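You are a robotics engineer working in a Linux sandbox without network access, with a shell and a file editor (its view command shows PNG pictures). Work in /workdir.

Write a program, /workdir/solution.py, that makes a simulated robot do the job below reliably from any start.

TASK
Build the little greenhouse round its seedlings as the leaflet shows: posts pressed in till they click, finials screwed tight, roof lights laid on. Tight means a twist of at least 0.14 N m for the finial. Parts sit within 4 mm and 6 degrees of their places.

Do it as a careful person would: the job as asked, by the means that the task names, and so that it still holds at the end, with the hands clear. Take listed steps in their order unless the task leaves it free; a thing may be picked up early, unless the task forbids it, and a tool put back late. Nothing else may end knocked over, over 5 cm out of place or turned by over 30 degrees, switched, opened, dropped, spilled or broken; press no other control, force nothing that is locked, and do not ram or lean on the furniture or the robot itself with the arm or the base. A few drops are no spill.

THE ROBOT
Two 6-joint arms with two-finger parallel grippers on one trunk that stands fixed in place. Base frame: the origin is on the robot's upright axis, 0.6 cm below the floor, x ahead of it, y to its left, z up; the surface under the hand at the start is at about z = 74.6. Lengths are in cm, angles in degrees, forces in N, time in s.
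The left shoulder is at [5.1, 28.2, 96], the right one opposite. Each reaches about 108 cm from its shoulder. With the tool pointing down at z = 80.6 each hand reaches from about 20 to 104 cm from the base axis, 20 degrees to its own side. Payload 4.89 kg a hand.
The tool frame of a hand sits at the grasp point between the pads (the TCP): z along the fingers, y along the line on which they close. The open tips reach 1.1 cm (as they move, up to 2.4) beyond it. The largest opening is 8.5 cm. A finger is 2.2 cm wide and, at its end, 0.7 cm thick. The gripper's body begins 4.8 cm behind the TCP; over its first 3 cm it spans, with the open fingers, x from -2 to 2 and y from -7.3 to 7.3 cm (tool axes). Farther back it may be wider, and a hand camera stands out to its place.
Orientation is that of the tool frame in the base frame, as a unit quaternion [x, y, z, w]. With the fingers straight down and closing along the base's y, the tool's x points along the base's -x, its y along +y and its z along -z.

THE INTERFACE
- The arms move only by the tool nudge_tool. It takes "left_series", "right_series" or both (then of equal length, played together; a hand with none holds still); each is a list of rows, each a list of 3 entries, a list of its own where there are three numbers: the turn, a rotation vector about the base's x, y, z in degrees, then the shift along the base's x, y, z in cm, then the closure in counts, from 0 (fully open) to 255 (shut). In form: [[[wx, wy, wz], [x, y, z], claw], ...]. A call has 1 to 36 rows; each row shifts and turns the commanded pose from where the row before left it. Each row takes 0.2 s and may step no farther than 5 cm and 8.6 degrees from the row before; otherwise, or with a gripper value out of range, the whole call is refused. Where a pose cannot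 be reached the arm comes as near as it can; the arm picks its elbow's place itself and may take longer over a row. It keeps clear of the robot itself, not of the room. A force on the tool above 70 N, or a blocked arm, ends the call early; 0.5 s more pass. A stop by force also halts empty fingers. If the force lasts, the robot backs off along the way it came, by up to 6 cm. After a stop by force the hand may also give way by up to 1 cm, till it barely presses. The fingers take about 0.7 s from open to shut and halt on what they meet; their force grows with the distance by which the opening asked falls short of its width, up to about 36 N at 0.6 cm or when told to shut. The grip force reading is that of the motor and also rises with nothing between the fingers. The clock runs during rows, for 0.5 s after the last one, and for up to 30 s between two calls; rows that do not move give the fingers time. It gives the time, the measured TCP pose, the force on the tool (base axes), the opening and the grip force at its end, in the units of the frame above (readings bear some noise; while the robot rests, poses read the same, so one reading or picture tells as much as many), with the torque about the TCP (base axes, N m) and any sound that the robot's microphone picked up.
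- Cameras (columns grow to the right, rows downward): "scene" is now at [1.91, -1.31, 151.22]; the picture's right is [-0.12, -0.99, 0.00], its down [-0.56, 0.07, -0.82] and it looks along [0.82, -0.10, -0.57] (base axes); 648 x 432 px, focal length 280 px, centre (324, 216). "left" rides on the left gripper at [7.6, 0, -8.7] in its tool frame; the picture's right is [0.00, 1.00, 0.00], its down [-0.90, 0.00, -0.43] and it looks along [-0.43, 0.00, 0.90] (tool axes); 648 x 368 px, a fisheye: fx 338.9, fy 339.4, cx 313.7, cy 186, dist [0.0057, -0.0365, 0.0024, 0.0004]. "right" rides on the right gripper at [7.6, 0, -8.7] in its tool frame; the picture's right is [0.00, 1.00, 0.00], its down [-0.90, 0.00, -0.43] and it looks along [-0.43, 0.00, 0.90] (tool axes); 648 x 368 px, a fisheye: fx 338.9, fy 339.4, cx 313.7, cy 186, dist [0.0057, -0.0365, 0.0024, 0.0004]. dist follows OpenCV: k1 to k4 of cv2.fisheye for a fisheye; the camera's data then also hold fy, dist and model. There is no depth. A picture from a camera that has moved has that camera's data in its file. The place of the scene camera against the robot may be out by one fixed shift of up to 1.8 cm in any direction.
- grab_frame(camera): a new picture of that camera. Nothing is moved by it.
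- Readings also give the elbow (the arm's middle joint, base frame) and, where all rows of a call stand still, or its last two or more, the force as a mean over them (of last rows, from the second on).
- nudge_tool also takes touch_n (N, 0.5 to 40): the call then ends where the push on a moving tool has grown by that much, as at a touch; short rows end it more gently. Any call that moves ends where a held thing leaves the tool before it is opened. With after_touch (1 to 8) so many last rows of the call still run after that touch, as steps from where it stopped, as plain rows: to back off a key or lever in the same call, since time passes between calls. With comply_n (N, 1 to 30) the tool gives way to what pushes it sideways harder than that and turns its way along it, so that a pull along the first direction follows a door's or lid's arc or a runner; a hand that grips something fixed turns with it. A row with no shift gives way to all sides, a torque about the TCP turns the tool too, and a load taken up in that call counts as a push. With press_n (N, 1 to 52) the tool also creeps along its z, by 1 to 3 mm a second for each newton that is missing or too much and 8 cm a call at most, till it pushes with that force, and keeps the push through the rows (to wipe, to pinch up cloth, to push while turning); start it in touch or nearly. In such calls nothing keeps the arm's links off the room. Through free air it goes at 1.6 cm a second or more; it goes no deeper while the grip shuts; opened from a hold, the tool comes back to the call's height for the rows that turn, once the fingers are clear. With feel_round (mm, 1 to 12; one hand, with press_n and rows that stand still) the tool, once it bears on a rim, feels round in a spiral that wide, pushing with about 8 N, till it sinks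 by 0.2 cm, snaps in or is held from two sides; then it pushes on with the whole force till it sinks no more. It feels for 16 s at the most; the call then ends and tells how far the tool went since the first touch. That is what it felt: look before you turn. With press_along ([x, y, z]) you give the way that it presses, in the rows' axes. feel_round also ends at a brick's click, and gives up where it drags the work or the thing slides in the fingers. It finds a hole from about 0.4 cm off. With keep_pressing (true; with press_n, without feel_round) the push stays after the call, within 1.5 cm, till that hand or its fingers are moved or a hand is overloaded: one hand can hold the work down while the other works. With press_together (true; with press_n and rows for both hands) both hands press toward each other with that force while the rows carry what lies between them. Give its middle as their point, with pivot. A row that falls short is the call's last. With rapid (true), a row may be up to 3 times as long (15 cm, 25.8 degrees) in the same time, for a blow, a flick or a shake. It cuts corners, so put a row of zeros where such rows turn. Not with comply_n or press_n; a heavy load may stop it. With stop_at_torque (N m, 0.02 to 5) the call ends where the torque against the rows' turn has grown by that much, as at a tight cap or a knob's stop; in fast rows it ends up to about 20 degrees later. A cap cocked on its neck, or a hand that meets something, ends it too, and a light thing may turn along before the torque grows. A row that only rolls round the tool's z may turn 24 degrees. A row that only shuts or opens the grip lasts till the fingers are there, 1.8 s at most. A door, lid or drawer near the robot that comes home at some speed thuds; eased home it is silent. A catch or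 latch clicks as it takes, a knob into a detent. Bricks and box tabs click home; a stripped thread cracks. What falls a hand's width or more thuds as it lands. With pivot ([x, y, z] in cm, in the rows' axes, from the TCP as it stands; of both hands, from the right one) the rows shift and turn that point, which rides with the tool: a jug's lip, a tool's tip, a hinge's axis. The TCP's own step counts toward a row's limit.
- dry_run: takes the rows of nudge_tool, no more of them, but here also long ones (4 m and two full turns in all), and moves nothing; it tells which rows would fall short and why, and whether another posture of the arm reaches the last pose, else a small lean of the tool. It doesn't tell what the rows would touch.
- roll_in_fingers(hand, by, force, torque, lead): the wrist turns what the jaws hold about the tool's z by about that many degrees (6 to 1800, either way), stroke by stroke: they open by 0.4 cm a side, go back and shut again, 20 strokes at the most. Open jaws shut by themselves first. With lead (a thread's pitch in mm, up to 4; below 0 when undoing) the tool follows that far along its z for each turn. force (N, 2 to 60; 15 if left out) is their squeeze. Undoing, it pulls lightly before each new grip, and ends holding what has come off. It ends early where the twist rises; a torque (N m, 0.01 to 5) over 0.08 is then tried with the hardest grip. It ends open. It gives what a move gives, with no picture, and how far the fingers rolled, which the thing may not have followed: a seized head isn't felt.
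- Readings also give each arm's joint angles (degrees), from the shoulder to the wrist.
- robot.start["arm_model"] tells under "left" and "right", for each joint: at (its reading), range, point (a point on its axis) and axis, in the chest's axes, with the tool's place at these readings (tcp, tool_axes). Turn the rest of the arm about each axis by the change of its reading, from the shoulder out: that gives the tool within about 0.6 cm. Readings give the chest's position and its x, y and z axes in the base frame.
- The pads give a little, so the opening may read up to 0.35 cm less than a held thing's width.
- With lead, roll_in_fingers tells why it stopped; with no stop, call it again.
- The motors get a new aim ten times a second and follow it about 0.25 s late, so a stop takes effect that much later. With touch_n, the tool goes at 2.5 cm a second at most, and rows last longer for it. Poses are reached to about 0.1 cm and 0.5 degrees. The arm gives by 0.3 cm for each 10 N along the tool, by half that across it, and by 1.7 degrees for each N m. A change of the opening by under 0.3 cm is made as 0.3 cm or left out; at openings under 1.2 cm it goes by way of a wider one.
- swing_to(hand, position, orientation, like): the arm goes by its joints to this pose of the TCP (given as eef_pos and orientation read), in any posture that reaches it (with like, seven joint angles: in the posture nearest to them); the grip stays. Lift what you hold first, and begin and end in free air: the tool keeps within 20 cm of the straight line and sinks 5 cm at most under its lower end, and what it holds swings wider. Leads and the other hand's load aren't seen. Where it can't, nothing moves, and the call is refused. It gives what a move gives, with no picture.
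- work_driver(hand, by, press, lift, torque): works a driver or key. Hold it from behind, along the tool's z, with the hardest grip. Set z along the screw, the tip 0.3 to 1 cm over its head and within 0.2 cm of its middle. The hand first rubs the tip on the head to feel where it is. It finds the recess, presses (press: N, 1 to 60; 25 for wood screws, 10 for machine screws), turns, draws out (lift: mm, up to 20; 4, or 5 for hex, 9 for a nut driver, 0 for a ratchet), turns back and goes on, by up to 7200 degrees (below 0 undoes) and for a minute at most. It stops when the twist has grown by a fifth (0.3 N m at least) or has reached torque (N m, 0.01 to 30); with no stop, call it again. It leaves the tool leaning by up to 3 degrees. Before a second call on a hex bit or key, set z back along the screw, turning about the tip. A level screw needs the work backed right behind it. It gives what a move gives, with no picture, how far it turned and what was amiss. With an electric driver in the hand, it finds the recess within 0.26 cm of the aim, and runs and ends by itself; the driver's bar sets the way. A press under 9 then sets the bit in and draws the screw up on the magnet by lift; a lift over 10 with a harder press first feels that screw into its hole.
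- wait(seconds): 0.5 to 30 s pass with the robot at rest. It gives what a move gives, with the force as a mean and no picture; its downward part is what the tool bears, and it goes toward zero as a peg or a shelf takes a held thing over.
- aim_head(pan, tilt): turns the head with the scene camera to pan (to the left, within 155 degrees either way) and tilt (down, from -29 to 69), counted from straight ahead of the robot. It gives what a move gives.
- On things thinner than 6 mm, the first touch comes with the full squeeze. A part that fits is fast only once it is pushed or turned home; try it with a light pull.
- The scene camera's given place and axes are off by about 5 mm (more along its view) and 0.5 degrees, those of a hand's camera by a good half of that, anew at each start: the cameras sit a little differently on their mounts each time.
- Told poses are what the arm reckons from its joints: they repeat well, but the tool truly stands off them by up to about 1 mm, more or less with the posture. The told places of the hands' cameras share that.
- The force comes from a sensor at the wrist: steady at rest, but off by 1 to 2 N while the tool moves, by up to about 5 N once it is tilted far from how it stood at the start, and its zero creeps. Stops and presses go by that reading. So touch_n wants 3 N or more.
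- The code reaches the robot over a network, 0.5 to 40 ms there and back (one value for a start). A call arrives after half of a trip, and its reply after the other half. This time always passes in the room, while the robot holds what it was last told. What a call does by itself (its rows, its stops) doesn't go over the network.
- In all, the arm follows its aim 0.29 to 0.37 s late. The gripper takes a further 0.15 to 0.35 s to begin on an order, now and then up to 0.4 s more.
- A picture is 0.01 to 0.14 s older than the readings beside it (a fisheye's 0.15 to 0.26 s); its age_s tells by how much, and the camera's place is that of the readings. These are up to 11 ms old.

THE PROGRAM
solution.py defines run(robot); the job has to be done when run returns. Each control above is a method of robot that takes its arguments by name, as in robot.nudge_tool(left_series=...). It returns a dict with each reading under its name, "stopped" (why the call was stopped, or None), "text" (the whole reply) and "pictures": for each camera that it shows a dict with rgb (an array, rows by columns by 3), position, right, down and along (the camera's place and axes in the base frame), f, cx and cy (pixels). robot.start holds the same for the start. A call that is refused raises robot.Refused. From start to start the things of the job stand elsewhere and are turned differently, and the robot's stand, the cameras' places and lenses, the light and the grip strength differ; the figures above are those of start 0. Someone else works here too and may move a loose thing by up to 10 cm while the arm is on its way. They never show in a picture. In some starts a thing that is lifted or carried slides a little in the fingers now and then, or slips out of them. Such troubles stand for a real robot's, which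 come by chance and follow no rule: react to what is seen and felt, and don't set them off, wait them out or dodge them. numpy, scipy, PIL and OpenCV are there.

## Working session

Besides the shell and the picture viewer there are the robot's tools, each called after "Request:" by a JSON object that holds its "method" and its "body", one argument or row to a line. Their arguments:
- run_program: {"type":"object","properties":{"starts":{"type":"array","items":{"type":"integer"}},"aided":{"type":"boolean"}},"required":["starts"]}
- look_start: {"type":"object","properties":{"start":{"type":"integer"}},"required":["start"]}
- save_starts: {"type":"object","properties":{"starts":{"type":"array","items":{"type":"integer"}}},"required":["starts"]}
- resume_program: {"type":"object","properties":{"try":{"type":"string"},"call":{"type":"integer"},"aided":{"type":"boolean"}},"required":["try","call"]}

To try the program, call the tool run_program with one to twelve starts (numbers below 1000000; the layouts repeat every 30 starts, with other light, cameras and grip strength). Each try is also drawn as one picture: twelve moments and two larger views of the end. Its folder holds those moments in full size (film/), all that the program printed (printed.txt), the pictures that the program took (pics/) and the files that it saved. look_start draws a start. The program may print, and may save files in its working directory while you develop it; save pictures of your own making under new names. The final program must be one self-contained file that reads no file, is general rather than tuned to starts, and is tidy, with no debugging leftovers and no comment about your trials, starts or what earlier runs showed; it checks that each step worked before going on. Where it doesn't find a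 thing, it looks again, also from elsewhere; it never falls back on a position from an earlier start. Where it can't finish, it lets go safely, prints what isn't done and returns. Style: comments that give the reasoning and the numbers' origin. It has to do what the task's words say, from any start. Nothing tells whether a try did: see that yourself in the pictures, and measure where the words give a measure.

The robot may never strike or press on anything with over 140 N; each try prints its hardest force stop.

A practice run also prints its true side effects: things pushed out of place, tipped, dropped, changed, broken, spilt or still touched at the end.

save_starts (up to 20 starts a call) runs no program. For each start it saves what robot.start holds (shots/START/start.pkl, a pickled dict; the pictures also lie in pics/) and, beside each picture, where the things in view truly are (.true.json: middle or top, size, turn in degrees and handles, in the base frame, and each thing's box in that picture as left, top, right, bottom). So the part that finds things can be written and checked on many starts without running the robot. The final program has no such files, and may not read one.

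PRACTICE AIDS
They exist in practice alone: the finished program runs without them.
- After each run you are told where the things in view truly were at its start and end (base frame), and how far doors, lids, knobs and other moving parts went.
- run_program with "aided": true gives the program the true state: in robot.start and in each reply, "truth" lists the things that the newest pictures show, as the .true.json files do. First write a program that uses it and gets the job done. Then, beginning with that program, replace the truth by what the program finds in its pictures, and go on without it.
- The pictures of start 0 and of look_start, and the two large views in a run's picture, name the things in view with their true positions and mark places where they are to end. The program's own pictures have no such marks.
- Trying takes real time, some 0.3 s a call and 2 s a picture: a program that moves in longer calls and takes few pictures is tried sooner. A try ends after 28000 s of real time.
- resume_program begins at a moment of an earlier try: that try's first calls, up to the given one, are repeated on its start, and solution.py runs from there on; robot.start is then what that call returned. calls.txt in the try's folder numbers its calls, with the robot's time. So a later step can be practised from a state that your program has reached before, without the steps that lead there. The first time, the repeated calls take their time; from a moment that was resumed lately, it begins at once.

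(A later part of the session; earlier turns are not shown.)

```bash
cd /workdir && cat src/70_job.py
```

```text
# ---------------------------------------------------------------- the job

KIT = ['beam', 'pane rack', 'post rack'] + 2 * ['gable'] + 2 * ['roof light'] + 5 * ['pot'] + 2 * ['finial']


class Builder:
    def __init__(self, robot):
        self.scene = Scene()
        self.hands = {name: Hand(robot, name) for name in SIDES}
        self.busy, self.house = 'left', None
        self.lost = None    # a thing that has to be found again before the work goes on
        self.homes = {}     # where things stood before they were slid
        self.outlooks = itertools.cycle(((0, 0), (6, -12), (-6, 12)))
        self.to_do = {kind: list(places) for kind, places in STEPS.items()}

    # ---- getting about

    def travel(self, hand, goal, **care):
        """Goes up, across and down, as low as leaves 2 cm round the hand and its load."""
        points = gripper_points(hand.width, max(hand.width, 8.5 * (1 - hand.closure / 255)))
        if hand.load:
            points = np.vstack([points, apply(hand.load.local, hand.load.shape.rim)])
        things, start, goal = self.scene.others(hand), hand.T, within_reach(hand.side, goal)
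        best = -np.inf, None
        for rise, back in sorted(itertools.product(range(0, 27, 3), (0, 8, 16)), key=sum):
            top = min(start[2, 3], goal[2, 3]) + rise
            ends = [within_reach(hand.side, raised(T, max(0, top - T[2, 3]))) for T in (start, goal)]
            way = [ends[0], *[upright(-back) @ T for T in ends if back], ends[1]]
            least = min(room_round(things, hand.side, T, points)
                        for a, b in zip(way, way[1:]) for T in between(hand.side, a, b, 2))
            best = max(best, (least, way), key=lambda b: b[0])
            if least > 2:
                break
        if best[0] < 0.1:
            raise Trouble('there is no free way')
        hand.move(*best[1], goal, **care)

    def park(self, hand):
        self.travel(hand, parked(hand.side))

    def use(self, name):
        """The hand of that name, with the other one out of its way."""
        if self.busy != name:
            self.park(self.hands['left' if name == 'right' else 'right'])
            self.busy = name
        return self.hands[name]

    def look_at(self, target, distance, name):
        hand = self.use(name)
        for tilt in range(0, 41, 5):
            # The part of the picture that the fingers leave free is centred 14 degrees off the tool's axis.
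            T = pose(target, (0, -tilt, 0)) @ DOWN @ pose((0.24 * distance - 7.7, 0, 8.6 - 0.97 * distance))
            while elbow_room(self.scene, hand.side, posture(hand.side, T)[2]) < 2 and abs(T[1, 3]) > 1:
                T = upright(y=-np.sign(T[1, 3])) @ T
            if posture(hand.side, T)[0] < 79:
                break
        while room_round(self.scene.things[1:], hand.side, T, gripper_points(8.5, 8.5)) < 2:
            T = raised(T, 1)
        hand.closure = 0
        self.travel(hand, T)
        return hand.look()

    # ---- finding the things

    def look_all_over(self):
        """Pictures of the whole table, each time from somewhat other places."""
        rounds = {'right': ((14, 26), (42, 26), (40, 58), (16, 58)), 'left': ((14, 98), (38, 98), (38, 66), (16, 66))}
        corner = self.scene.table.T @ upright(*next(self.outlooks))
        return [self.look_at(apply(corner, (x, y, 0)), 44, name) for name in rounds for x, y in rounds[name]]

    def survey(self):
        scene = self.scene = Scene()
        views, self.busy = [], 'left'
        for x, y in ((60, 22), (52, 28), (70, 20)):
            for hand in self.hands.values():
                hand.move(raised(hand.T, max(0, 104 - hand.T[2, 3])), upright(x, y * hand.side, 110) @ DOWN)
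                views.append(hand.look())
            if scene.find_table(views, 74):     # give or take the 1 cm by which the robot's stand varies
                break
        else:
            raise Trouble('the table is not seen')
        views += self.look_all_over()
        self.house = scene.find_plinth(views)
        if not self.house:
            raise Trouble('the plinth is not seen')
        scene.find_bystanders(views)
        missing = [kind for kind in KIT if not scene.add(kind, views)]
        if missing:
            views += self.look_all_over()
        for kind in missing:
            if not scene.add(kind, views):
                raise Trouble(f'a {kind} is not seen')
        scene.calibrate(views)

    def play_of(self, thing):
        """How far off a thing is likely to be. What doesn't stand on the table top may also lean."""
        lean = 0.6 * bool(thing.parent or thing.T[2, 3] > self.scene.level + 0.4)
        return np.array([0.15, 0.15, 0, lean, lean, 0.75])

    def track(self, thing, views):
        if not self.scene.follow(thing, views, self.play_of(thing)):
            self.lost = thing
            raise Trouble(f'the {thing.kind} is not where it was')

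    def look_round(self, thing, distance):
        centre = self.scene.area(thing, 1)[0]
        name = 'left' if centre[1] > 0 else 'right'
        return [self.look_at(centre + (x * distance, y, 0), distance, name) for x, y in ((0, 0), (-0.2, 12), (0.15, -12))]

    def search(self, thing, views):
        """Looks for a thing near where it was, then all over the table; a closer look has to bear out the find."""
        scene, before = self.scene, thing.T
        for within in (18, None):
            for seek in (scene.seek, scene.seek_fallen)[:1 + (thing.kind in STEPS)]:
                close = seek(thing, views, within) and self.look_round(thing, 24 + thing.shape.radius)
                if close and seek(thing, close, 3):
                    if thing.kind in STEPS:
                        bed_down(scene, thing)
                        tell_ends(scene, thing, close)
                    return True
                thing.T = before
            views = within and self.look_all_over()

    def find_again(self, thing):
        """Looks from three sides at where a thing was, and measures all that stands there."""
        scene, views = self.scene, self.look_round(thing, 44)
        near = [t for t in scene.others(thing) if norm((t.middle - thing.middle)[:2]) < 18
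                and t.kind in HANDLING and t.parent is not self.house]

        def gone(t):
            lean = 2 * self.play_of(t)[3]
            seen = scene.follow(t, views, (0.15, 0.15, 0 if t.parent else 0.1 * lean, lean, lean, 1))
            if t.kind in STEPS and not t.parent:
                bed_down(scene, t)
            return not seen

        # From this far off, a toppled finial looks like a standing one.
        missing, rack = [t for t in [*near, thing] if gone(t) or t is thing and t.kind == 'finial'], thing.parent
        for other in missing:
            if other is not thing and not other.parent:
                scene.seek(other, views, 12)    # it may only be hidden, and will be looked for in its turn
        if thing not in missing:
            return
        if rack and set(family(rack, scene.things)[1:]) <= set(missing) and self.search(rack, views):
            if scene.follow(thing, [self.hands[self.busy].look()], self.play_of(thing)):
                return
        thing.attach(None)
        if not self.search(thing, views):
            thing.attach(rack)
            raise Trouble(f'a {thing.kind} is not seen')

    # ---- handling

    def grasp(self, part, carry):
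        """Shuts the fingers on a part, and returns the hand."""
        hand, grasp, width = self.use(carry.arm), carry.take_turn @ carry.grasp.T, carry.grasp.width
        before = part.T @ grasp
        way_out = unit((0, 0, 1) - before[2, 1] * before[:3, 1])     # upward between the pads
        part.tried.append(carry.choice)
        hand.ask_for(width + 1.4)
        self.travel(hand, pose(8 * way_out) @ before)
        # The part may be moved while the hand is on its way, so it looks again just before going in.
        for _ in range(2):
            self.track(part, [hand.look()])
            goal = part.T @ grasp
            if norm((goal - before)[:3, 3]) > 0.8:
                raise Trouble(f'the {part.kind} has moved')
            hand.move(within_reach(hand.side, pose(APPROACH * way_out) @ goal))
        self.lost = part
        if not hand.feel(goal, 0.4):
            hand.settle(goal, within=0.08)
        if norm((hand.T - goal)[:3, 3]) > 0.5:
            hand.move(pose(4 * way_out) @ hand.T)
            raise Trouble(f'the arm meets something on its way to the {part.kind}')
        hand.open_to(0)
        if abs(hand.width - width) > min(0.35, width / 2):
            self.let_go(hand)
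            raise Trouble(f'the fingers have missed the {part.kind}')
        self.lost = None
        return hand

    def pick_up(self, part, carry):
        hand = self.grasp(part, carry)
        start, rack = hand.origin = part.T @ carry.take_turn, part.parent
        # The pads centre the part between them and square it with their faces.
        off = inv(hand.T) @ start @ carry.grasp.T
        part.parent, hand.load = hand, part
        part.local = hand.grip = pose(off[:3, 3] * (1, 0, 1), turn_of(off) * (0, 1, 0)) @ inv(carry.grasp.T)
        # A part that leans in its rack is straightened, or it would jam there and take the rack along.
        straight = upright(*part.T[:3, 3], yaw_of(part.T)) @ inv(part.local) if part.kind in RACKED and not part.toppled else hand.T
        # A pane that sits wrong in the house has to be drawn out of its grooves.
        lift = APPROACH if rack else max(APPROACH, HANDLING[part.kind].entry + 1)
        hand.move(straight, within_reach(hand.side, raised(straight, lift)), step=1.5)
        return hand

    def let_go(self, hand, parent=None):
        if hand.load:
            hand.load.attach(parent)
        hand.load = hand.origin = None
        if hand.closure == 255:
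            hand.open_to(hand.width + 1)
        hand.move(within_reach(hand.side, raised(hand.T, APPROACH)), step=1.5)

    def put_down(self, hand, spot, parent=None, **care):
        part = hand.load
        goal = spot @ inv(part.local)
        self.travel(hand, raised(goal, 3), **care)
        hand.settle(within_reach(hand.side, raised(goal, 2.5)), within=0.1)
        hand.feel(raised(goal, 0.5), 0.5) or hand.feel(raised(goal, -0.5))
        if parent and (hand.T - goal)[2, 3] > 0.6:
            hand.feel_in(2)
        self.let_go(hand, parent)
        part.T = spot

    def recover(self):
        """After a step that failed: frees the hand, and finds what has got lost."""
        hand = self.hands[self.busy]
        part, origin = hand.load, hand.origin
        if part:
            hand.order('wait', seconds=0.5)     # by now emptied fingers have shut
            if hand.empty or not origin:
                self.lost = part
                self.let_go(hand)
                if origin and norm((part.T - origin[0])[:2, 3]) < 2:
                    part.parent, part.T = origin[1], origin[0]
                elif origin:    # till it is found it counts as under the table, where it hides nothing
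                    part.T = upright(*part.T[:2, 3], self.scene.level - 20)
            else:       # slowly, since it may hang askew, or something may hang on it
                self.put_down(hand, *origin, touch_n=15)
        if self.lost:
            self.find_again(self.lost)
            self.lost = None

    def persist(self, step, *args):
        for tries_left in reversed(range(8)):
            try:
                self.recover()
                return step(*args)
            except Trouble as trouble:
                print(f'{trouble}; {"trying again" if tries_left else "giving up"}')
                if not tries_left:
                    raise GivenUp(trouble) from None

    # ---- making room and bringing things within reach

    def drag(self, part):
        """Draws a fallen part out of a spot where the fingers don't fit beside it."""
        self.lost = part
        plan = part.toppled and drag_for(self.scene, part)
        if not plan:
            raise Trouble(f'the {part.kind} cannot be brought within reach')
        arm, start, end = plan
        hand = self.use(arm)
        hand.ask_for(0)
        self.travel(hand, raised(start, 3))
        hand.settle(raised(start, 1.5), within=0.1)
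        hand.feel(raised(start, -0.8))
        hand.play(between(hand.side, hand.T, end @ inv(start) @ hand.T, 0.3), press_n=4, press_along=[0, 0, -1])
        hand.move(raised(hand.T, APPROACH), step=1.5)

    def set_aside(self, part, site, places, avoid):
        spot, fallen = spare_place(self.scene, part, site, places, avoid), part.toppled
        if spot is None:
            self.drag(part)
        else:
            carry = Carry(self.scene, part, part.T, spot, busy=self.busy)
            self.put_down(self.pick_up(part, carry), spot @ carry.put_turn)
            if not part.toppled:
                self.scene.stand(part)
        if fallen:      # it may have rolled, or fallen over again
            self.lost = part
            self.recover()

    def slide(self, thing, handle, site):
        """Slides the plinth or the pane rack over the table, after clearing its way."""
        if site is None:
            raise Trouble(f'there is no room to move the {thing.kind}')
        if np.allclose(site, thing.T):
            return
        met, swept = in_the_way(self.scene, thing, site)
        for part in met:
            self.persist(self.set_aside, part, site if thing is self.house else self.house.T, STEPS[part.kind], swept)
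        carry = Carry(self.scene, handle, handle.T, site @ inv(thing.T) @ handle.T, slide=True, busy=self.busy)
        if carry.cost == np.inf:
            raise Trouble(f'there is no room to take hold of the {thing.kind}')
        hand = self.grasp(handle, carry)
        self.homes.setdefault(thing, thing.T)
        thing.attach(hand)
        hand.load = thing
        blocked = hand.feel(site @ inv(thing.local), 0.5, 15)
        self.let_go(hand)
        self.scene.stand(thing)
        self.find_again(thing)
        if blocked or norm((thing.T - site)[:3, 3]) > 1.2 or abs(yaw_of(inv(site) @ thing.T)) > 6:
            raise Trouble(f'the {thing.kind} does not slide')

    def place_plinth(self):
        self.slide(self.house, self.house, building_site(self.scene, self.house))

    def clear_site(self):
        """Sets aside, while there is room to take them, the parts that the frame would stand in the way of."""
        for part in [t for t in self.scene.things if t.kind in STEPS and not t.parent]:
            now, later = (Carry(scene, part, part.T, part.T).cost
                          for scene in (self.scene, in_its_turn(self.scene, part.kind, self.house.T)))
            if later > now + 3:
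                with contextlib.suppress(GivenUp):      # it may yet be got at when its turn comes
                    self.persist(self.set_aside, part, self.house.T, STEPS[part.kind], footprint(self.scene, [self.house]))

    def place_rack(self, kind, places):
        spare = self.stock('short pane')
        racked = [pane for pane in spare if pane.parent]
        if not racked or not all(pane.parent for pane in self.stock(kind)):
            return
        handle = min(racked, key=lambda pane: pane.local[1, 3])
        rack = handle.parent
        home = self.homes.get(rack, rack.T)
        self.slide(rack, handle, rack_site(self.scene, handle, home, self.stock(kind), self.house.T @ places, len(spare) == 1))

    # ---- building

    def stock(self, kind):
        return [t for t in self.scene.all(kind) if t.parent is not self.house]

    def measure(self, hand, gauged=False):
        """One picture shows both the house and the held part, so the camera's errors drop out. Says
        whether the part is still about where the fingers took it."""
        view, part, here = hand.look(), hand.load, hand.T
        part.local = hand.grip
        # A part can only pivot between the pads and slide along them, which its weight makes it do downward.
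        pads = here @ upright(z=1.3)
        pads[:3, 0] = unit(np.cross(pads[:3, 1], (0, 0, 1)))
        pads[:3, 2] = np.cross(pads[:3, 0], pads[:3, 1])
        sag, sags = (0.01, ()) if gauged else (0.12, (0.35, 0.7, 1.05, 1.4))
        play = 0.1, 0.04, sag, 0.15, part.kind != 'finial', 0.15     # a finial has to stay on the tool's axis
        if 'pane' in part.kind:
            part.T, play, sags = pivoted(part, view, pads), (0, 0.04, 0, 0.15, 0, 0.15), ()
        seen = self.scene.follow(part, [view], play, pads, sags)
        if not self.scene.follow(self.house, [view], self.play_of(self.house)):
            # Close up, the play between the roof's parts can spoil the match.
            hand.move(within_reach(hand.side, raised(here, 12)))
            self.track(self.house, [hand.look()])
            hand.move(here, step=2)
        return seen

    def insert(self, hand, place):
        """Lowers the held part into its place, till it is felt to have gone all the way."""
        part = hand.load
        entry, pane = HANDLING[part.kind].entry, 'pane' in part.kind
        gauged = part.kind not in ('pot', 'roof light')                 # these two have play to spare
        # A finial's thread takes it 0.6 above home; pots and panes slide the last bit by their own weight.
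        rest = 0.77 if part.kind == 'finial' else 0.6 if pane or part.kind == 'pot' else 0.3
        way_in = unit(place[:3, 2] + (0, 0, 1))                         # a roof light has to pass the beam
        foot = part.shape.corners[part.shape.corners[:, 2] < 0.1]

        def goal(height, lean=np.eye(4)):
            return within_reach(hand.side, self.house.T @ pose(height * way_in) @ place @ lean @ inv(part.local))

        def height():
            return (part.T - self.house.T @ place)[2, 3]

        def askew(shift):
            """A pane is held with its hind corner raised, so that only the one that is seen can touch."""
            return dipped(part.kind, shift, 0.8) if pane else np.eye(4)

        self.travel(hand, goal(entry + 3, askew(-0.8)))
        for _ in range(3):
            seen = self.measure(hand)
            if gauged:
                # The camera looks along the way that parts slide in the fingers. So the part is first stood
                # on the rim beside its place: that tells how low it hangs, and how far it has to go.
                beside = upright(y=0.68) @ askew(0)
                hand.move(goal(entry + 2.8, beside), step=1.5)
                if hand.feel(goal(entry - 1.2, beside)):
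                    log('gauge', part.kind, height() - entry - beside[2, 3])
                    part.T = raised(part.T, entry + beside[2, 3] - height())
                    hand.grip = part.local
            if gauged or seen:
                # A gable would hide both its posts from the camera if it were right over them.
                hand.move(goal(entry + 0.6, upright(y=2.4 * (part.kind == 'gable')) @ askew(-0.17)), step=1.5)
            if not self.measure(hand, gauged):
                raise Trouble(f'the {part.kind} has slid in the fingers')
            hand.settle(goal(entry + 0.4, askew(-0.17)), apply(part.local, foot))
            if pane:
                # A pane has 1 mm of play along its length. So the corner that is seen dips into its groove
                # with room to spare, and is pushed lightly home there before the other one comes down.
                if not hand.feel(goal(entry - 0.4, askew(-0.17))) or height() < entry + 0.25:
                    hand.move(goal(entry - 0.4, askew(0.1)))
                    hand.feel(goal(entry - 0.5, upright(0.1)))
                    if not hand.feel(goal(entry - 0.8)) or height() < entry - 0.3:
                        hand.feel(goal(0.5), 0.5, 8)
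            elif not hand.feel(goal(entry - 0.6)):
                hand.feel(goal(-0.5))
            # A firmer push gets past chamfers and friction; failing that, the hand feels round for the way in.
            # A pane that stands on a post would only pivot in the fingers.
            for _ in range(0 if pane and height() > entry - 0.3 else 3):
                before = height()
                log('height', height())
                if before > 0.3:
                    hand.feel(goal(-0.8), 0.3, 10)
                if before - height() < 0.15:
                    break
            if height() > rest and not pane:
                hand.feel_in(entry)
            log('height', height())
            if height() < rest + 0.3 * (not gauged):
                return
            if part.kind == 'finial':   # if its thread has caught after all, it would lift the roof off
                back = hand.T @ upright(yaw=-60)
                hand.move(back, raised(back, 1), step=0.5)
            hand.move(goal(entry + 1), goal(entry + 3, askew(-0.8)), step=1.5)
        raise Trouble(f'the {part.kind} does not go in')

    def press_home(self, hand):
        for force in (22, 32, 40):
            if 'snap' not in hand.sounds and not hand.feel(raised(hand.T, -3.5), 0.25, force):
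                break       # it gives way in the fingers
        if 'snap' not in hand.sounds:
            hand.move(within_reach(hand.side, raised(hand.T, APPROACH)), step=1)
            raise Trouble('the post does not click')

    def screw_tight(self, hand):
        """The thread has six turns of 1 mm, so a twist that rises before five are done means a jam."""
        part, start, turns = hand.load, hand.T, 0
        hand.load = None    # the fingers open between the strokes
        for _ in range(6):
            # 0.2 N m leaves the wrist sensor's error of 0.03 well above the 0.14 asked for.
            reply = hand.order('roll_in_fingers', hand=hand.name, by=800, force=20, torque=0.2, lead=1)
            turns += reply['fingers rolled'] / 360
            tight = 'torque asked for' in str(reply['stopped'])
            if hand.width < 1.6:    # the bare stud is 0.6 cm thick
                hand.open_to(3)
                hand.load, hand.origin = part, None
                raise Trouble('the finial has fallen off')
            hand.ask_for(hand.width)
            if tight:
                break
            hand.settle(raised(start, 0.15 - 0.1 * min(turns, 6)), within=0.08)
        if not (tight and turns > 5):
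            for _ in range(4):
                if hand.order('roll_in_fingers', hand=hand.name, by=-900, force=30, lead=-1)['stopped']:
                    break
            hand.open_to(0)
        hand.load = part
        if not (tight and turns > 5):
            raise Trouble('the finial does not screw tight')

    def inspect(self, hand, part, place):
        """Looks from the side, where a part that rides up at one end shows it; in doubt, from more sides."""
        views = []
        for offset in ((0, 15 * hand.side, 0), (-12, 0, 0), (0, -15 * hand.side, 0)):
            part.local = place
            views.append(self.look_at(part.middle + offset, 27, hand.name))
            self.scene.follow(self.house, views, self.play_of(self.house))
            seen = self.scene.follow(part, views, (0.05, 0.05, 0.15, 0.5, 1, 0.3), part.T)
            off = apply(part.local, part.shape.corners) - apply(place, part.shape.corners)
            log('inspected', part.kind, seen, norm(off.mean(0)), norm(off, axis=1).max())
            # A pot can only ride up on its seat's rim, 1.2 cm high; other parts even on a gable's lip, 0.65 cm high.
            ledge = 1.2 if part.kind == 'pot' else 0.65
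            if seen and norm(off.mean(0)) < 0.56 * ledge and norm(off, axis=1).max() < 0.92 * ledge:
                part.local = place
                return
        part.attach(None)
        self.lost = part
        raise Trouble(f'the {part.kind} does not sit right')

    def install(self, kind, place):
        def best():
            goal, parts = self.house.T @ place, self.stock(kind)
            astray = [part for part in parts if part.toppled or norm((part.T - goal)[:2, 3]) < 2.5]
            return min(((Carry(self.scene, part, part.T, goal, building=True, busy=self.busy), part)
                        for part in astray or parts), key=lambda pair: pair[0].cost)

        carry, part = best()
        for _ in range(6):      # to make room round it, to turn it, to stand it up, and to bring it nearer
            if carry.cost == np.inf and not part.parent:
                first = first_to_move(self.scene, part)
                places = [place] if first is part else STEPS[first.kind]
                self.set_aside(first, self.house.T, places, footprint(self.scene, [self.house]))
                carry, part = best()
        if carry.cost == np.inf:
            self.lost = part
            raise Trouble(f'the {kind} cannot be brought to its place')
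        hand = self.pick_up(part, carry)
        hand.sounds = ''
        self.insert(hand, place @ carry.put_turn)
        if kind == 'post':
            self.press_home(hand)
        if kind == 'finial':
            self.screw_tight(hand)
        self.let_go(hand, self.house)
        part.local = place
        if kind not in ('post', 'finial'):
            self.inspect(hand, part, place)

    def build(self):
        self.persist(self.survey)
        self.persist(self.place_plinth)
        for kind, places in self.to_do.items():
            if kind == 'post':
                self.clear_site()
            if kind != 'pot':
                # The far places come first: nothing is in front of them yet, and the rack may still be turned.
                places.sort(key=lambda place: -norm((self.house.T @ place)[:3, 3] - arm_base(1)))
            while places:
                if 'pane' in kind:
                    self.persist(self.place_rack, kind, np.array(places))
                self.persist(self.install, kind, places[0])
                del places[0]

    def finish(self):
        """Puts down what a hand may still hold, and takes the hands clear."""
        hand = self.hands[self.busy]
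        with contextlib.suppress(Trouble):
            self.recover()
        with contextlib.suppress(Trouble):
            if hand.load:
                hand.feel(raised(hand.T, -30), 0.5)
                self.let_go(hand)
        with contextlib.suppress(Trouble):
            self.park(hand)


def run(robot):
    builder = Builder(robot)
    try:
        builder.build()
        print('The greenhouse is built.')
    except GivenUp as trouble:
        left = ', '.join(f'{len(places)} x {kind}' for kind, places in builder.to_do.items() if places)
        print(f'Not finished, since {trouble}. Still to be fitted: {left}.')
    builder.finish()
```

```bash
cd /workdir && cat src/50_arm.py; cat dev/e7.py; cat dev/seg.sh
```

```text
# ---------------------------------------------------------------- the arms

SIDES = {'left': 1, 'right': -1}
FULL_STRETCH = 80.8         # upper arm and forearm together are 81.7 long
DOWN = pose(turn=(0, 180, 0))


def arm_base(side):
    return np.array([6, 42 * side, 96])


def parked(side):
    """Where a hand waits while the other one works."""
    return upright(38, 32 * side, 106) @ DOWN


def posture(side, T):
    """For tool poses: the distance from shoulder to wrist, the last joint's angle, and the three wrist
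    joints' places. The link lengths are those of the robot's arm model."""
    x, z = T[..., :3, 0], T[..., :3, 2]
    third = T[..., :3, 3] - 24.2 * z
    dx, dy = np.moveaxis((third - arm_base(side))[..., :2], -1, 0)
    swing = np.arctan2(dy, dx) + side * np.arcsin(np.minimum(1, 13.4 / np.hypot(dx, dy)))
    aside = np.stack([-np.sin(swing), np.cos(swing), 0 * swing], -1)
    back = unit(np.cross(aside, z))
    second = third + 10 * back
    first = second + 13.4 * side * aside
    roll = np.degrees(np.arctan2(dot(np.cross(back, x), z), dot(back, x)))
    return norm(first - arm_base(side), axis=-1), roll, np.stack([first, second, third], -2)


def off_other_hand(side, wrist):
    """The gap between these wrist joints and the other hand, as it waits; their axes touch at 13 cm."""
    return norm(wrist[..., :2] - parked(-side)[:2, 3], axis=-1).min(-1) - 13


def raised(T, height):
    return upright(z=height) @ T


def within_reach(side, T):
    """The pose, drawn toward the shoulder if the arm is too short for it."""
    step = upright(*0.2 * unit((arm_base(side) - T[:3, 3])[:2]))
    for _ in range(300):
        if posture(side, T)[0] <= FULL_STRETCH:
            break
        T = step @ T
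    return T


def between(side, start, end, step):
    """Poses along a straight line, no more than a row apart; the last joint keeps off its stop."""
    rolls = posture(side, start)[1], posture(side, end)[1]
    count = max(1, int(np.ceil(norm(end[:3, 3] - start[:3, 3]) / step)), int(abs(rolls[1] - rolls[0]) / 9))
    while True:
        way = [start]
        for share in np.arange(1, count + 1) / count:
            T = start + share * (end - start)
            z = T[:3, 2] = unit(T[:3, 2])
            wrist = posture(side, T)[2]
            x = apply(pose(turn=z * np.interp(share, (0, 1), rolls)), unit(wrist[1] - wrist[2]))
            T[:3, :2] = np.column_stack([x, np.cross(z, x)])
            way.append(T)
        if all(norm(turn_of(b @ inv(a))) < 8.4 for a, b in zip(way, way[1:])):
            return way[1:]
        count += 1


def gripper_points(shut, opened):
    """Points on the fingers, between two openings, and half a cm outside the rest of the hand."""
    tip, y = tip_reach(shut), opened / 2
    fingers = [(x, b, z) for x in (-1.1, -0.4, 0.4, 1.1) for b, z in (
        (y, tip), (y + 0.8, tip), (y + 1.4, tip - 0.7), (y + 1.5, tip - 2.2))]
    links = [(x, b, z) for x in (-2.2, -0.8, 0.8, 2.2) for b, z in (
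        (y + 0.8, tip - 3.7), (y + 2, tip - 3.6), (y + 3.4, tip - 3.8), (y / 2 + 5, -4), (7.2, -6.5))]
    body = [(4.3 * np.cos(a), 4.3 * np.sin(a), z) for a in np.arange(16) * np.pi / 8 for z in (-7.5, -12, -17)]
    # The camera's underside is covered closely, or a post's top could pass between its points.
    camera = [*itertools.product((-6.5, -5.6, -4.8, *np.linspace(4.9, 10.3, 7)), np.linspace(-2.8, 2.8, 7), [-7.4]),
              *itertools.product((-6.5, 10.3), np.linspace(-2.8, 2.8, 7), (-10, -12.5))]
    return np.array([(x, i * b, z) for x, b, z in fingers + links for i in BOTH] + body + camera)


def room_round(things, side, T, points):
    """The least gap between the things and these points of the hand, the wrist or the forearm."""
    stretch, _, wrist = posture(side, T)
    elbow = (arm_base(side) + wrist[0]) / 2 + (0, 0, np.sqrt(max(0, FULL_STRETCH ** 2 - stretch ** 2)) / 2)
    spine = np.linspace([elbow, *wrist[:2]], wrist, 9).reshape(-1, 3)
    # The links are 3.9 cm in radius, and their caps stand out further.
    return min(gaps(things, apply(T, points)).min(), gaps(things, spine, 9.0).min() - 5.5, off_other_hand(side, wrist))


class Trouble(Exception):
    """A step has not worked."""


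class GivenUp(Exception):
    """A step has failed too often."""


class Hand:
    def __init__(self, robot, name):
        self.robot, self.name, self.side = robot, name, SIDES[name]
        self.mount = np.eye(4)      # the camera's true pose against its told one
        self.closure, self.sounds = 0, ''
        self.load = None            # what the fingers hold,
        self.grip = None            # its pose in them when last known,
        self.origin = None          # and the pose and parent that it was lifted from
        self.note(robot.start)

    def note(self, reply):
        turn = Rotation.from_quat(reply[self.name + '_orientation']).as_rotvec(degrees=True)
        self.T = pose(reply[self.name + '_eef_pos'], turn)
        self.width = reply[self.name + '_width']
        self.sounds += str(reply.get('heard', ''))

    def order(self, control, **arguments):
        try:
            reply = getattr(self.robot, control)(**arguments)
        except self.robot.Refused as refusal:
            raise Trouble(f'the robot refuses: {refusal}') from None
        self.note(reply)
        return reply

    @property
    def empty(self):
        return self.width < 0.2     # half the thinnest part

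    def play(self, way, **options):
        """Runs through the poses, a row each; returns why it stopped early, if so. The rows start from
        the measured pose, so every move also makes good what the one before missed."""
        rows = [[turn_of(b @ inv(a)).tolist(), (b - a)[:3, 3].tolist(), self.closure]
                for a, b in zip([self.T, *way], way)]
        for first in range(0, len(rows), 36):
            stopped = self.order('nudge_tool', **{self.name + '_series': rows[first:first + 36]}, **options)['stopped']
            if self.load and (self.empty or 'left the tool' in str(stopped)):
                raise Trouble(f'the {self.load.kind} has slipped out')
            if stopped:
                return stopped

    def move(self, *stations, step=3.5, **care):
        """A move through free air, with a last row to come to rest in."""
        way = [T for a, b in zip([self.T, *stations], stations) for T in between(self.side, a, b, step)]
        stopped = self.play(way + way[-1:], **care)
        if stopped or norm((self.T - way[-1])[:3, 3]) > 3:
            raise Trouble(stopped or 'the arm falls short')

    def feel(self, goal, step=0.15, force=4):
        """A slow move that ends at a touch; says whether it touched."""
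        stopped = self.play(between(self.side, self.T, goal, step), touch_n=force)
        if 'blocked' in str(stopped):
            raise Trouble(stopped)
        return bool(stopped)

    def feel_in(self, depth):
        """Feels round for the hole beside which the held part stands, and lowers it in."""
        self.play([self.T] * 2, press_n=8, feel_round=3, press_along=[0, 0, -1])
        self.move(raised(self.T, 0.5))      # takes off the 8 N that the arm has given way to
        self.feel(raised(self.T, -depth - 0.8), 0.2, 6)

    def settle(self, goal, points=((0, 0, 0),), within=0.06):
        """Corrects until these points, in the tool's frame, are where the goal has them."""
        for _ in range(4):
            if norm((apply(goal, points) - apply(self.T, points)) * (1, 1, 0.4), axis=1).max() < within:
                break
            self.play(between(self.side, self.T, goal, 2))

    def ask_for(self, width):
        """Sets the opening that the fingers take up during the next move."""
        self.closure = int(np.clip(round(255 * (1 - width / 8.5)), 0, 255))

    def open_to(self, width):
        self.ask_for(width)
        self.play([self.T])

    def look(self):
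        return View(self.robot.grab_frame(camera=self.name)['pictures'][self.name], self)

_run=run; _print=print
def print(*a,**k):
    if 'file' not in k: log('!!',*a)
    else: _print(*a,**k)
_pers=Builder.persist
def _p(self,step,*a):
    checkpoint(self,step.__name__); return _pers(self,step,*a)
Builder.persist=_p
def run(robot):
    _run(Spy(robot))
_ins=Builder.insert; _tested=[]
def _i(self,hand,place):
    _ins(self,hand,place)
    if hand.load.kind=='finial' and not _tested and int(100*abs(hand.robot.start['left_eef_pos'][0]))%3==0:
        _tested.append(1); log('!! UNDO TEST')
        back=hand.T@upright(yaw=-60); hand.move(back,raised(back,1),step=.5); hand.move(raised(hand.T,3),step=1.5)
        _ins(self,hand,place)
Builder.insert=_i
#!/bin/bash
awk -v a=$2 -v b=$3 '/^[0-9]/{n=$1} n>=a && n<=b' /workdir/runs/$1/log.txt | grep -av '^[0-9]* look' | sed -e 's/+- \[[^]]*\]//' -e "s/{'touch_n': \([0-9]*\)}/tn\1/" -e 's/stopped in row \([0-9]*\) ([a-z]* hand): /r\1 /' -e 's/  */ /g' -e 's/\[ /[/g' -e 's/, / /g' -e 's/ T \[[^]]*\]//' -e 's/ t [0-9.]* p/ p/' -e 's/nudge //' -e 's/share //' | cut -c1-${4:-150}
```

```bash
cd /workdir && bash dev/seg.sh 028_start280 500 520 230; echo; bash dev/seg.sh 028_start288 446 470 230
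```

```text
 fit 500 finial held [0.01 -0.01 -0.17 0.01 0. 0. ] 0.82/0.83 of 47
 fit 500 plinth [0.15 0.05 0. 0. 0. 0.33] 0.70/0.69 of 382
 fit 500 plinth [0.15 0.04 0. 0. 0. 0.32] 0.70/0.69 of 382
501 r 2 [0.94 0.02 -0.03] 255 p [70.53 -21.95 99.09] F [0.0 0.8 0.0] w 2.21
502 r 27 [0.01 0.06 -3.94] 255 tn4 p [70.59 -21.87 96.14] F [0.0 0.4 0.8] w 2.21 r23 TOUCH
gauge finial -0.20598164911758376
503 r 2 [-0.72 0.07 0.6 ] 255 p [69.79 -21.86 96.74] F [-0.1 0.7 -0.9] w 2.21
 fit 504 finial held [-0.13 -0.01 -0. 0. 0. 0. ] 0.78/0.77 of 48
 fit 504 finial held [-0.12 -0.01 -0.02 0.04 0. 0.01] 0.77/0.73 of 48
 fit 504 plinth [-0.12 0.08 0. 0. 0. 0.2 ] 0.73/0.73 of 313
 fit 504 plinth [-0.12 0.09 0. 0. 0. 0.21] 0.73/0.72 of 312
505 r 1 [0. 0.26 -0.2 ] 255 p [69.87 -21.56 96.54] F [0.1 0.1 0.4] w 2.21
506 r 1 [-0.08 -0.04 0. ] 255 p [69.73 -21.59 96.52] F [0.2 0.7 -0.3] w 2.21
507 r 1 [0.06 -0.01 0.02] 255 p [69.85 -21.65 96.48] F [0.5 0.1 -0.4] w 2.21
508 r 1 [-0.06 0.05 0.06] 255 p [69.71 -21.5 96.59] F [0.1 0.1 -0.6] w 2.21
509 r 8 [0.08 -0.1 -1.05] 255 tn4 p [69.82 -21.62 95.92] F [0.3 0.8 0.9] w 2.21 r8 TOUCH
height 0.6785937161313171
510 r 5 [-0.03 0.02 -1.48] 255 tn10 p [69.83 -21.62 95.92] F [-0.1 0.1 1.6] w 2.21 r3 TOUCH
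height 0.678616589877862
!! UNDO TEST
511 r 11 [0. 0. 1.] 255 p [69.77 -21.59 96.9] F [0.0 0.5 -0.7] w 2.21
512 r 3 [0. 0. 3.] 255 p [69.79 -21.63 99.86] F [-0.1 2.3 -1.4] w 2.21
>> insert [-9.8 0. 18.1]|180
513 r 11 [0. 0.03 -0.72] 255 p [69.85 -21.61 99.15] F [0.6 0.5 -0.9] w 2.21
 fit 514 finial held [-0.12 -0.01 -0.16 0.01 0. 0. ] 0.81/0.82 of 48
 fit 514 plinth [0.09 -0.06 0. 0. 0. -0.03] 0.34/0.23 of 385
 fit 514 plinth [0.1 -0.07 0. 0. 0. -0.14] 0.33/0.22 of 387
515 r 5 [0. 0. 12.] 255 p [69.81 -21.59 111.16] F [0.3 0.8 -1.7] w 2.21
 fit 516 plinth [0.11 -0.12 0. 0. 0. 0.21] 0.32/0.22 of 582
 fit 516 plinth [0.11 -0.13 0. 0. 0. 0.2 ] 0.32/0.21 of 582
!! the plinth is not where it was; trying again
517 wait r 0 {'seconds': 0.5} p [69.81 -21.59 111.15] F [0.2 0.8 -1.8] w 2.21
>> put_down [71.24 -33.98 74.55]|177 
518 r 15 [1.57 -12.38 -30.85] 255 tn15 p [71.38 -34.06 80.6] F [-1.0 -0.6 4.7] w 2.28
519 r 1 [0. 0.09 -0.8 ] 255 p [71.47 -34.04 80.31] F [-3.0 -3.6 15.3] w 2.28
520 r 1 [-0.09 0.07 -0.51] 255 p [71.52 -34.06 80.3] F [-1.9 -6.0 23.2] w 2.28

446 r 1 [0. 0. 0.] 255 p [62.82 -42.32 75.76] F [0.5 0.4 0.1] w 2.16
447 r 5 [0. 0. 4.5] 255 p [62.81 -42.3 80.19] F [0.6 0.0 -1.0] w 2.16
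>> insert [-9.8 0. 18.1]|180
448 r 23 [10.65 23.88 17.56] 255 p [73.47 -18.41 97.72] F [-0.1 0.7 -1.0] w 2.16
 fit 449 finial held [0.02 -0.06 -0.13 -0. 0. 0. ] 0.76/0.75 of 43
 fit 449 finial held [0.14 -0.05 0.03 -0.01 0. 0. ] 0.75/0.74 of 44
 fit 449 finial held [0.26 -0.05 0.19 -0.01 0. -0. ] 0.74/0.72 of 47
 fit 449 finial held [0.38 -0.04 0.36 -0.02 0. -0. ] 0.79/0.79 of 48
 fit 449 finial held [-0.01 -0.01 -0.02 -0. 0. 0. ] 0.14/0.15 of 49
 fit 449 finial held [0.28 -0.06 -0.51 -0.1 0. -0. ] 0.75/0.70 of 44
 fit 449 plinth [0. 0.07 0. 0. 0. -0.11] 0.68/0.66 of 377
 fit 449 plinth [0.01 0.07 0. 0. 0. -0.12] 0.68/0.65 of 377
450 r 2 [0.59 0.11 -0.03] 255 p [74.05 -18.26 97.66] F [0.3 0.3 -0.6] w 2.16
451 r 27 [0.01 -0.04 -3.97] 255 tn4 p [74.08 -18.27 94.67] F [0.3 0.4 0.4] w 2.16 r23 TOUCH
gauge finial -0.21702096625483025
452 r 2 [-0.69 -0.12 0.6 ] 255 p [73.41 -18.44 95.26] F [0.3 0.6 -1.2] w 2.16
 fit 453 finial held [-0.13 0.02 -0. 0.01 0. -0. ] 0.65/0.69 of 46
 fit 453 finial held [-0.13 0.03 -0.02 0.15 0. -0. ] 0.64/0.67 of 47
 fit 453 plinth [-0.06 0.03 0. 0. 0. 0.05] 0.78/0.79 of 307
454 r 1 [-0.07 0.22 -0.19] 255 p [73.31 -18.2 95.08] F [0.2 0.0 -0.3] w 2.16
455 r 7 [0.03 -0.02 -1.01] 255 tn4 p [73.33 -18.21 94.47] F [0.5 0.3 0.2] w 2.16 r7 TOUCH
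height 0.6993167759500523
456 r 5 [0.01 -0.01 -1.5 ] 255 tn10 p [73.33 -18.23 94.46] F [0.6 -0.1 0.0] w 2.16 r4 TOUCH
height 0.6891956748539627
!! UNDO TEST
457 r 11 [0. 0. 1.] 255 p [73.3 -18.14 95.48] F [0.4 0.2 -1.8] w 2.16
458 r 3 [0. 0. 3.] 255 p [73.31 -18.12 98.41] F [0.8 1.0 -2.2] w 2.16
>> insert [-9.8 0. 18.1]|180
459 r 11 [0.03 -0.1 -0.74] 255 p [73.28 -18.21 97.7] F [0.5 0.6 -0.9] w 2.16
 fit 460 finial held [-0.06 0. -0.08 -0. 0. -0. ] 0.86/0.83 of 43
 fit 460 plinth [0.03 0.02 0. 0. 0. 0.03] 0.36/0.24 of 381
 fit 460 plinth [0.03 0.02 0. 0. 0. 0.04] 0.36/0.24 of 381
461 r 5 [0. 0. 12.] 255 p [73.3 -18.25 109.7] F [0.2 0.8 -1.9] w 2.16
 fit 462 plinth [0.08 0.14 0. 0. 0. 0.29] 0.34/0.24 of 547
 fit 462 plinth [0.08 0.15 0. 0. 0. 0.31] 0.34/0.22 of 547
!! the plinth is not where it was; trying again
463 wait r 0 {'seconds': 0.5} p [73.3 -18.26 109.74] F [0.4 0.5 -1.7] w 2.16
>> put_down [62.8 -42.32 73.25]|165 
464 r 17 [-10.43 -24.02 -30.98] 255 tn15 p [63.95 -40.16 81.83] F [0.1 0.5 2.5] w 2.16 r15 TOUCH
!! r15 the force on the tool changed by as much as was asked; the commanded pose now lies on the row's line as far along as the tool got; trying again
465 wait r 0 {'seconds': 0.5} p [63.9 -40.07 81.84] F [1.3 0.4 2.5] w 2.16
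>> put_down [62.8 -42.32 73.25]|165 
466 r 5 [-1.03 -2.21 -3.08] 255 tn15 p [63.9 -40.22 81.62] F [0.3 -0.4 -0.8] w 2.11 r2 TOUCH
!! r2 the force on the tool changed by as much as was asked; the commanded pose now lies on the row's line as far along as the tool got; trying again
467 wait r 0 {'seconds': 0.5} p [63.9 -40.09 81.64] F [0.5 -0.8 0.1] w 2.11
>> put_down [62.8 -42.32 73.25]|165 
468 r 5 [-1.03 -2.19 -2.88] 255 tn15 p [63.82 -40.38 81.59] F [-0.5 -1.6 2.5] w 2.11 r2 TOUCH
!! r2 the force on the tool changed by as much as was asked; the commanded pose now lies on the row's line as far along as the tool got; trying again
469 wait r 0 {'seconds': 0.5} p [63.85 -40.3 81.58] F [-0.2 -1.5 2.5] w 2.11
>> put_down [62.8 -42.32 73.25]|165 
470 r 5 [-0.98 -1.98 -2.82] 255 tn15 p [63.81 -40.37 81.52] F [-0.2 -0.6 2.5] w 2.11 r2 TOUCH
!! r2 the force on the tool changed by as much as was asked; the commanded pose now lies on the row's line as far along as the tool got; trying again
```

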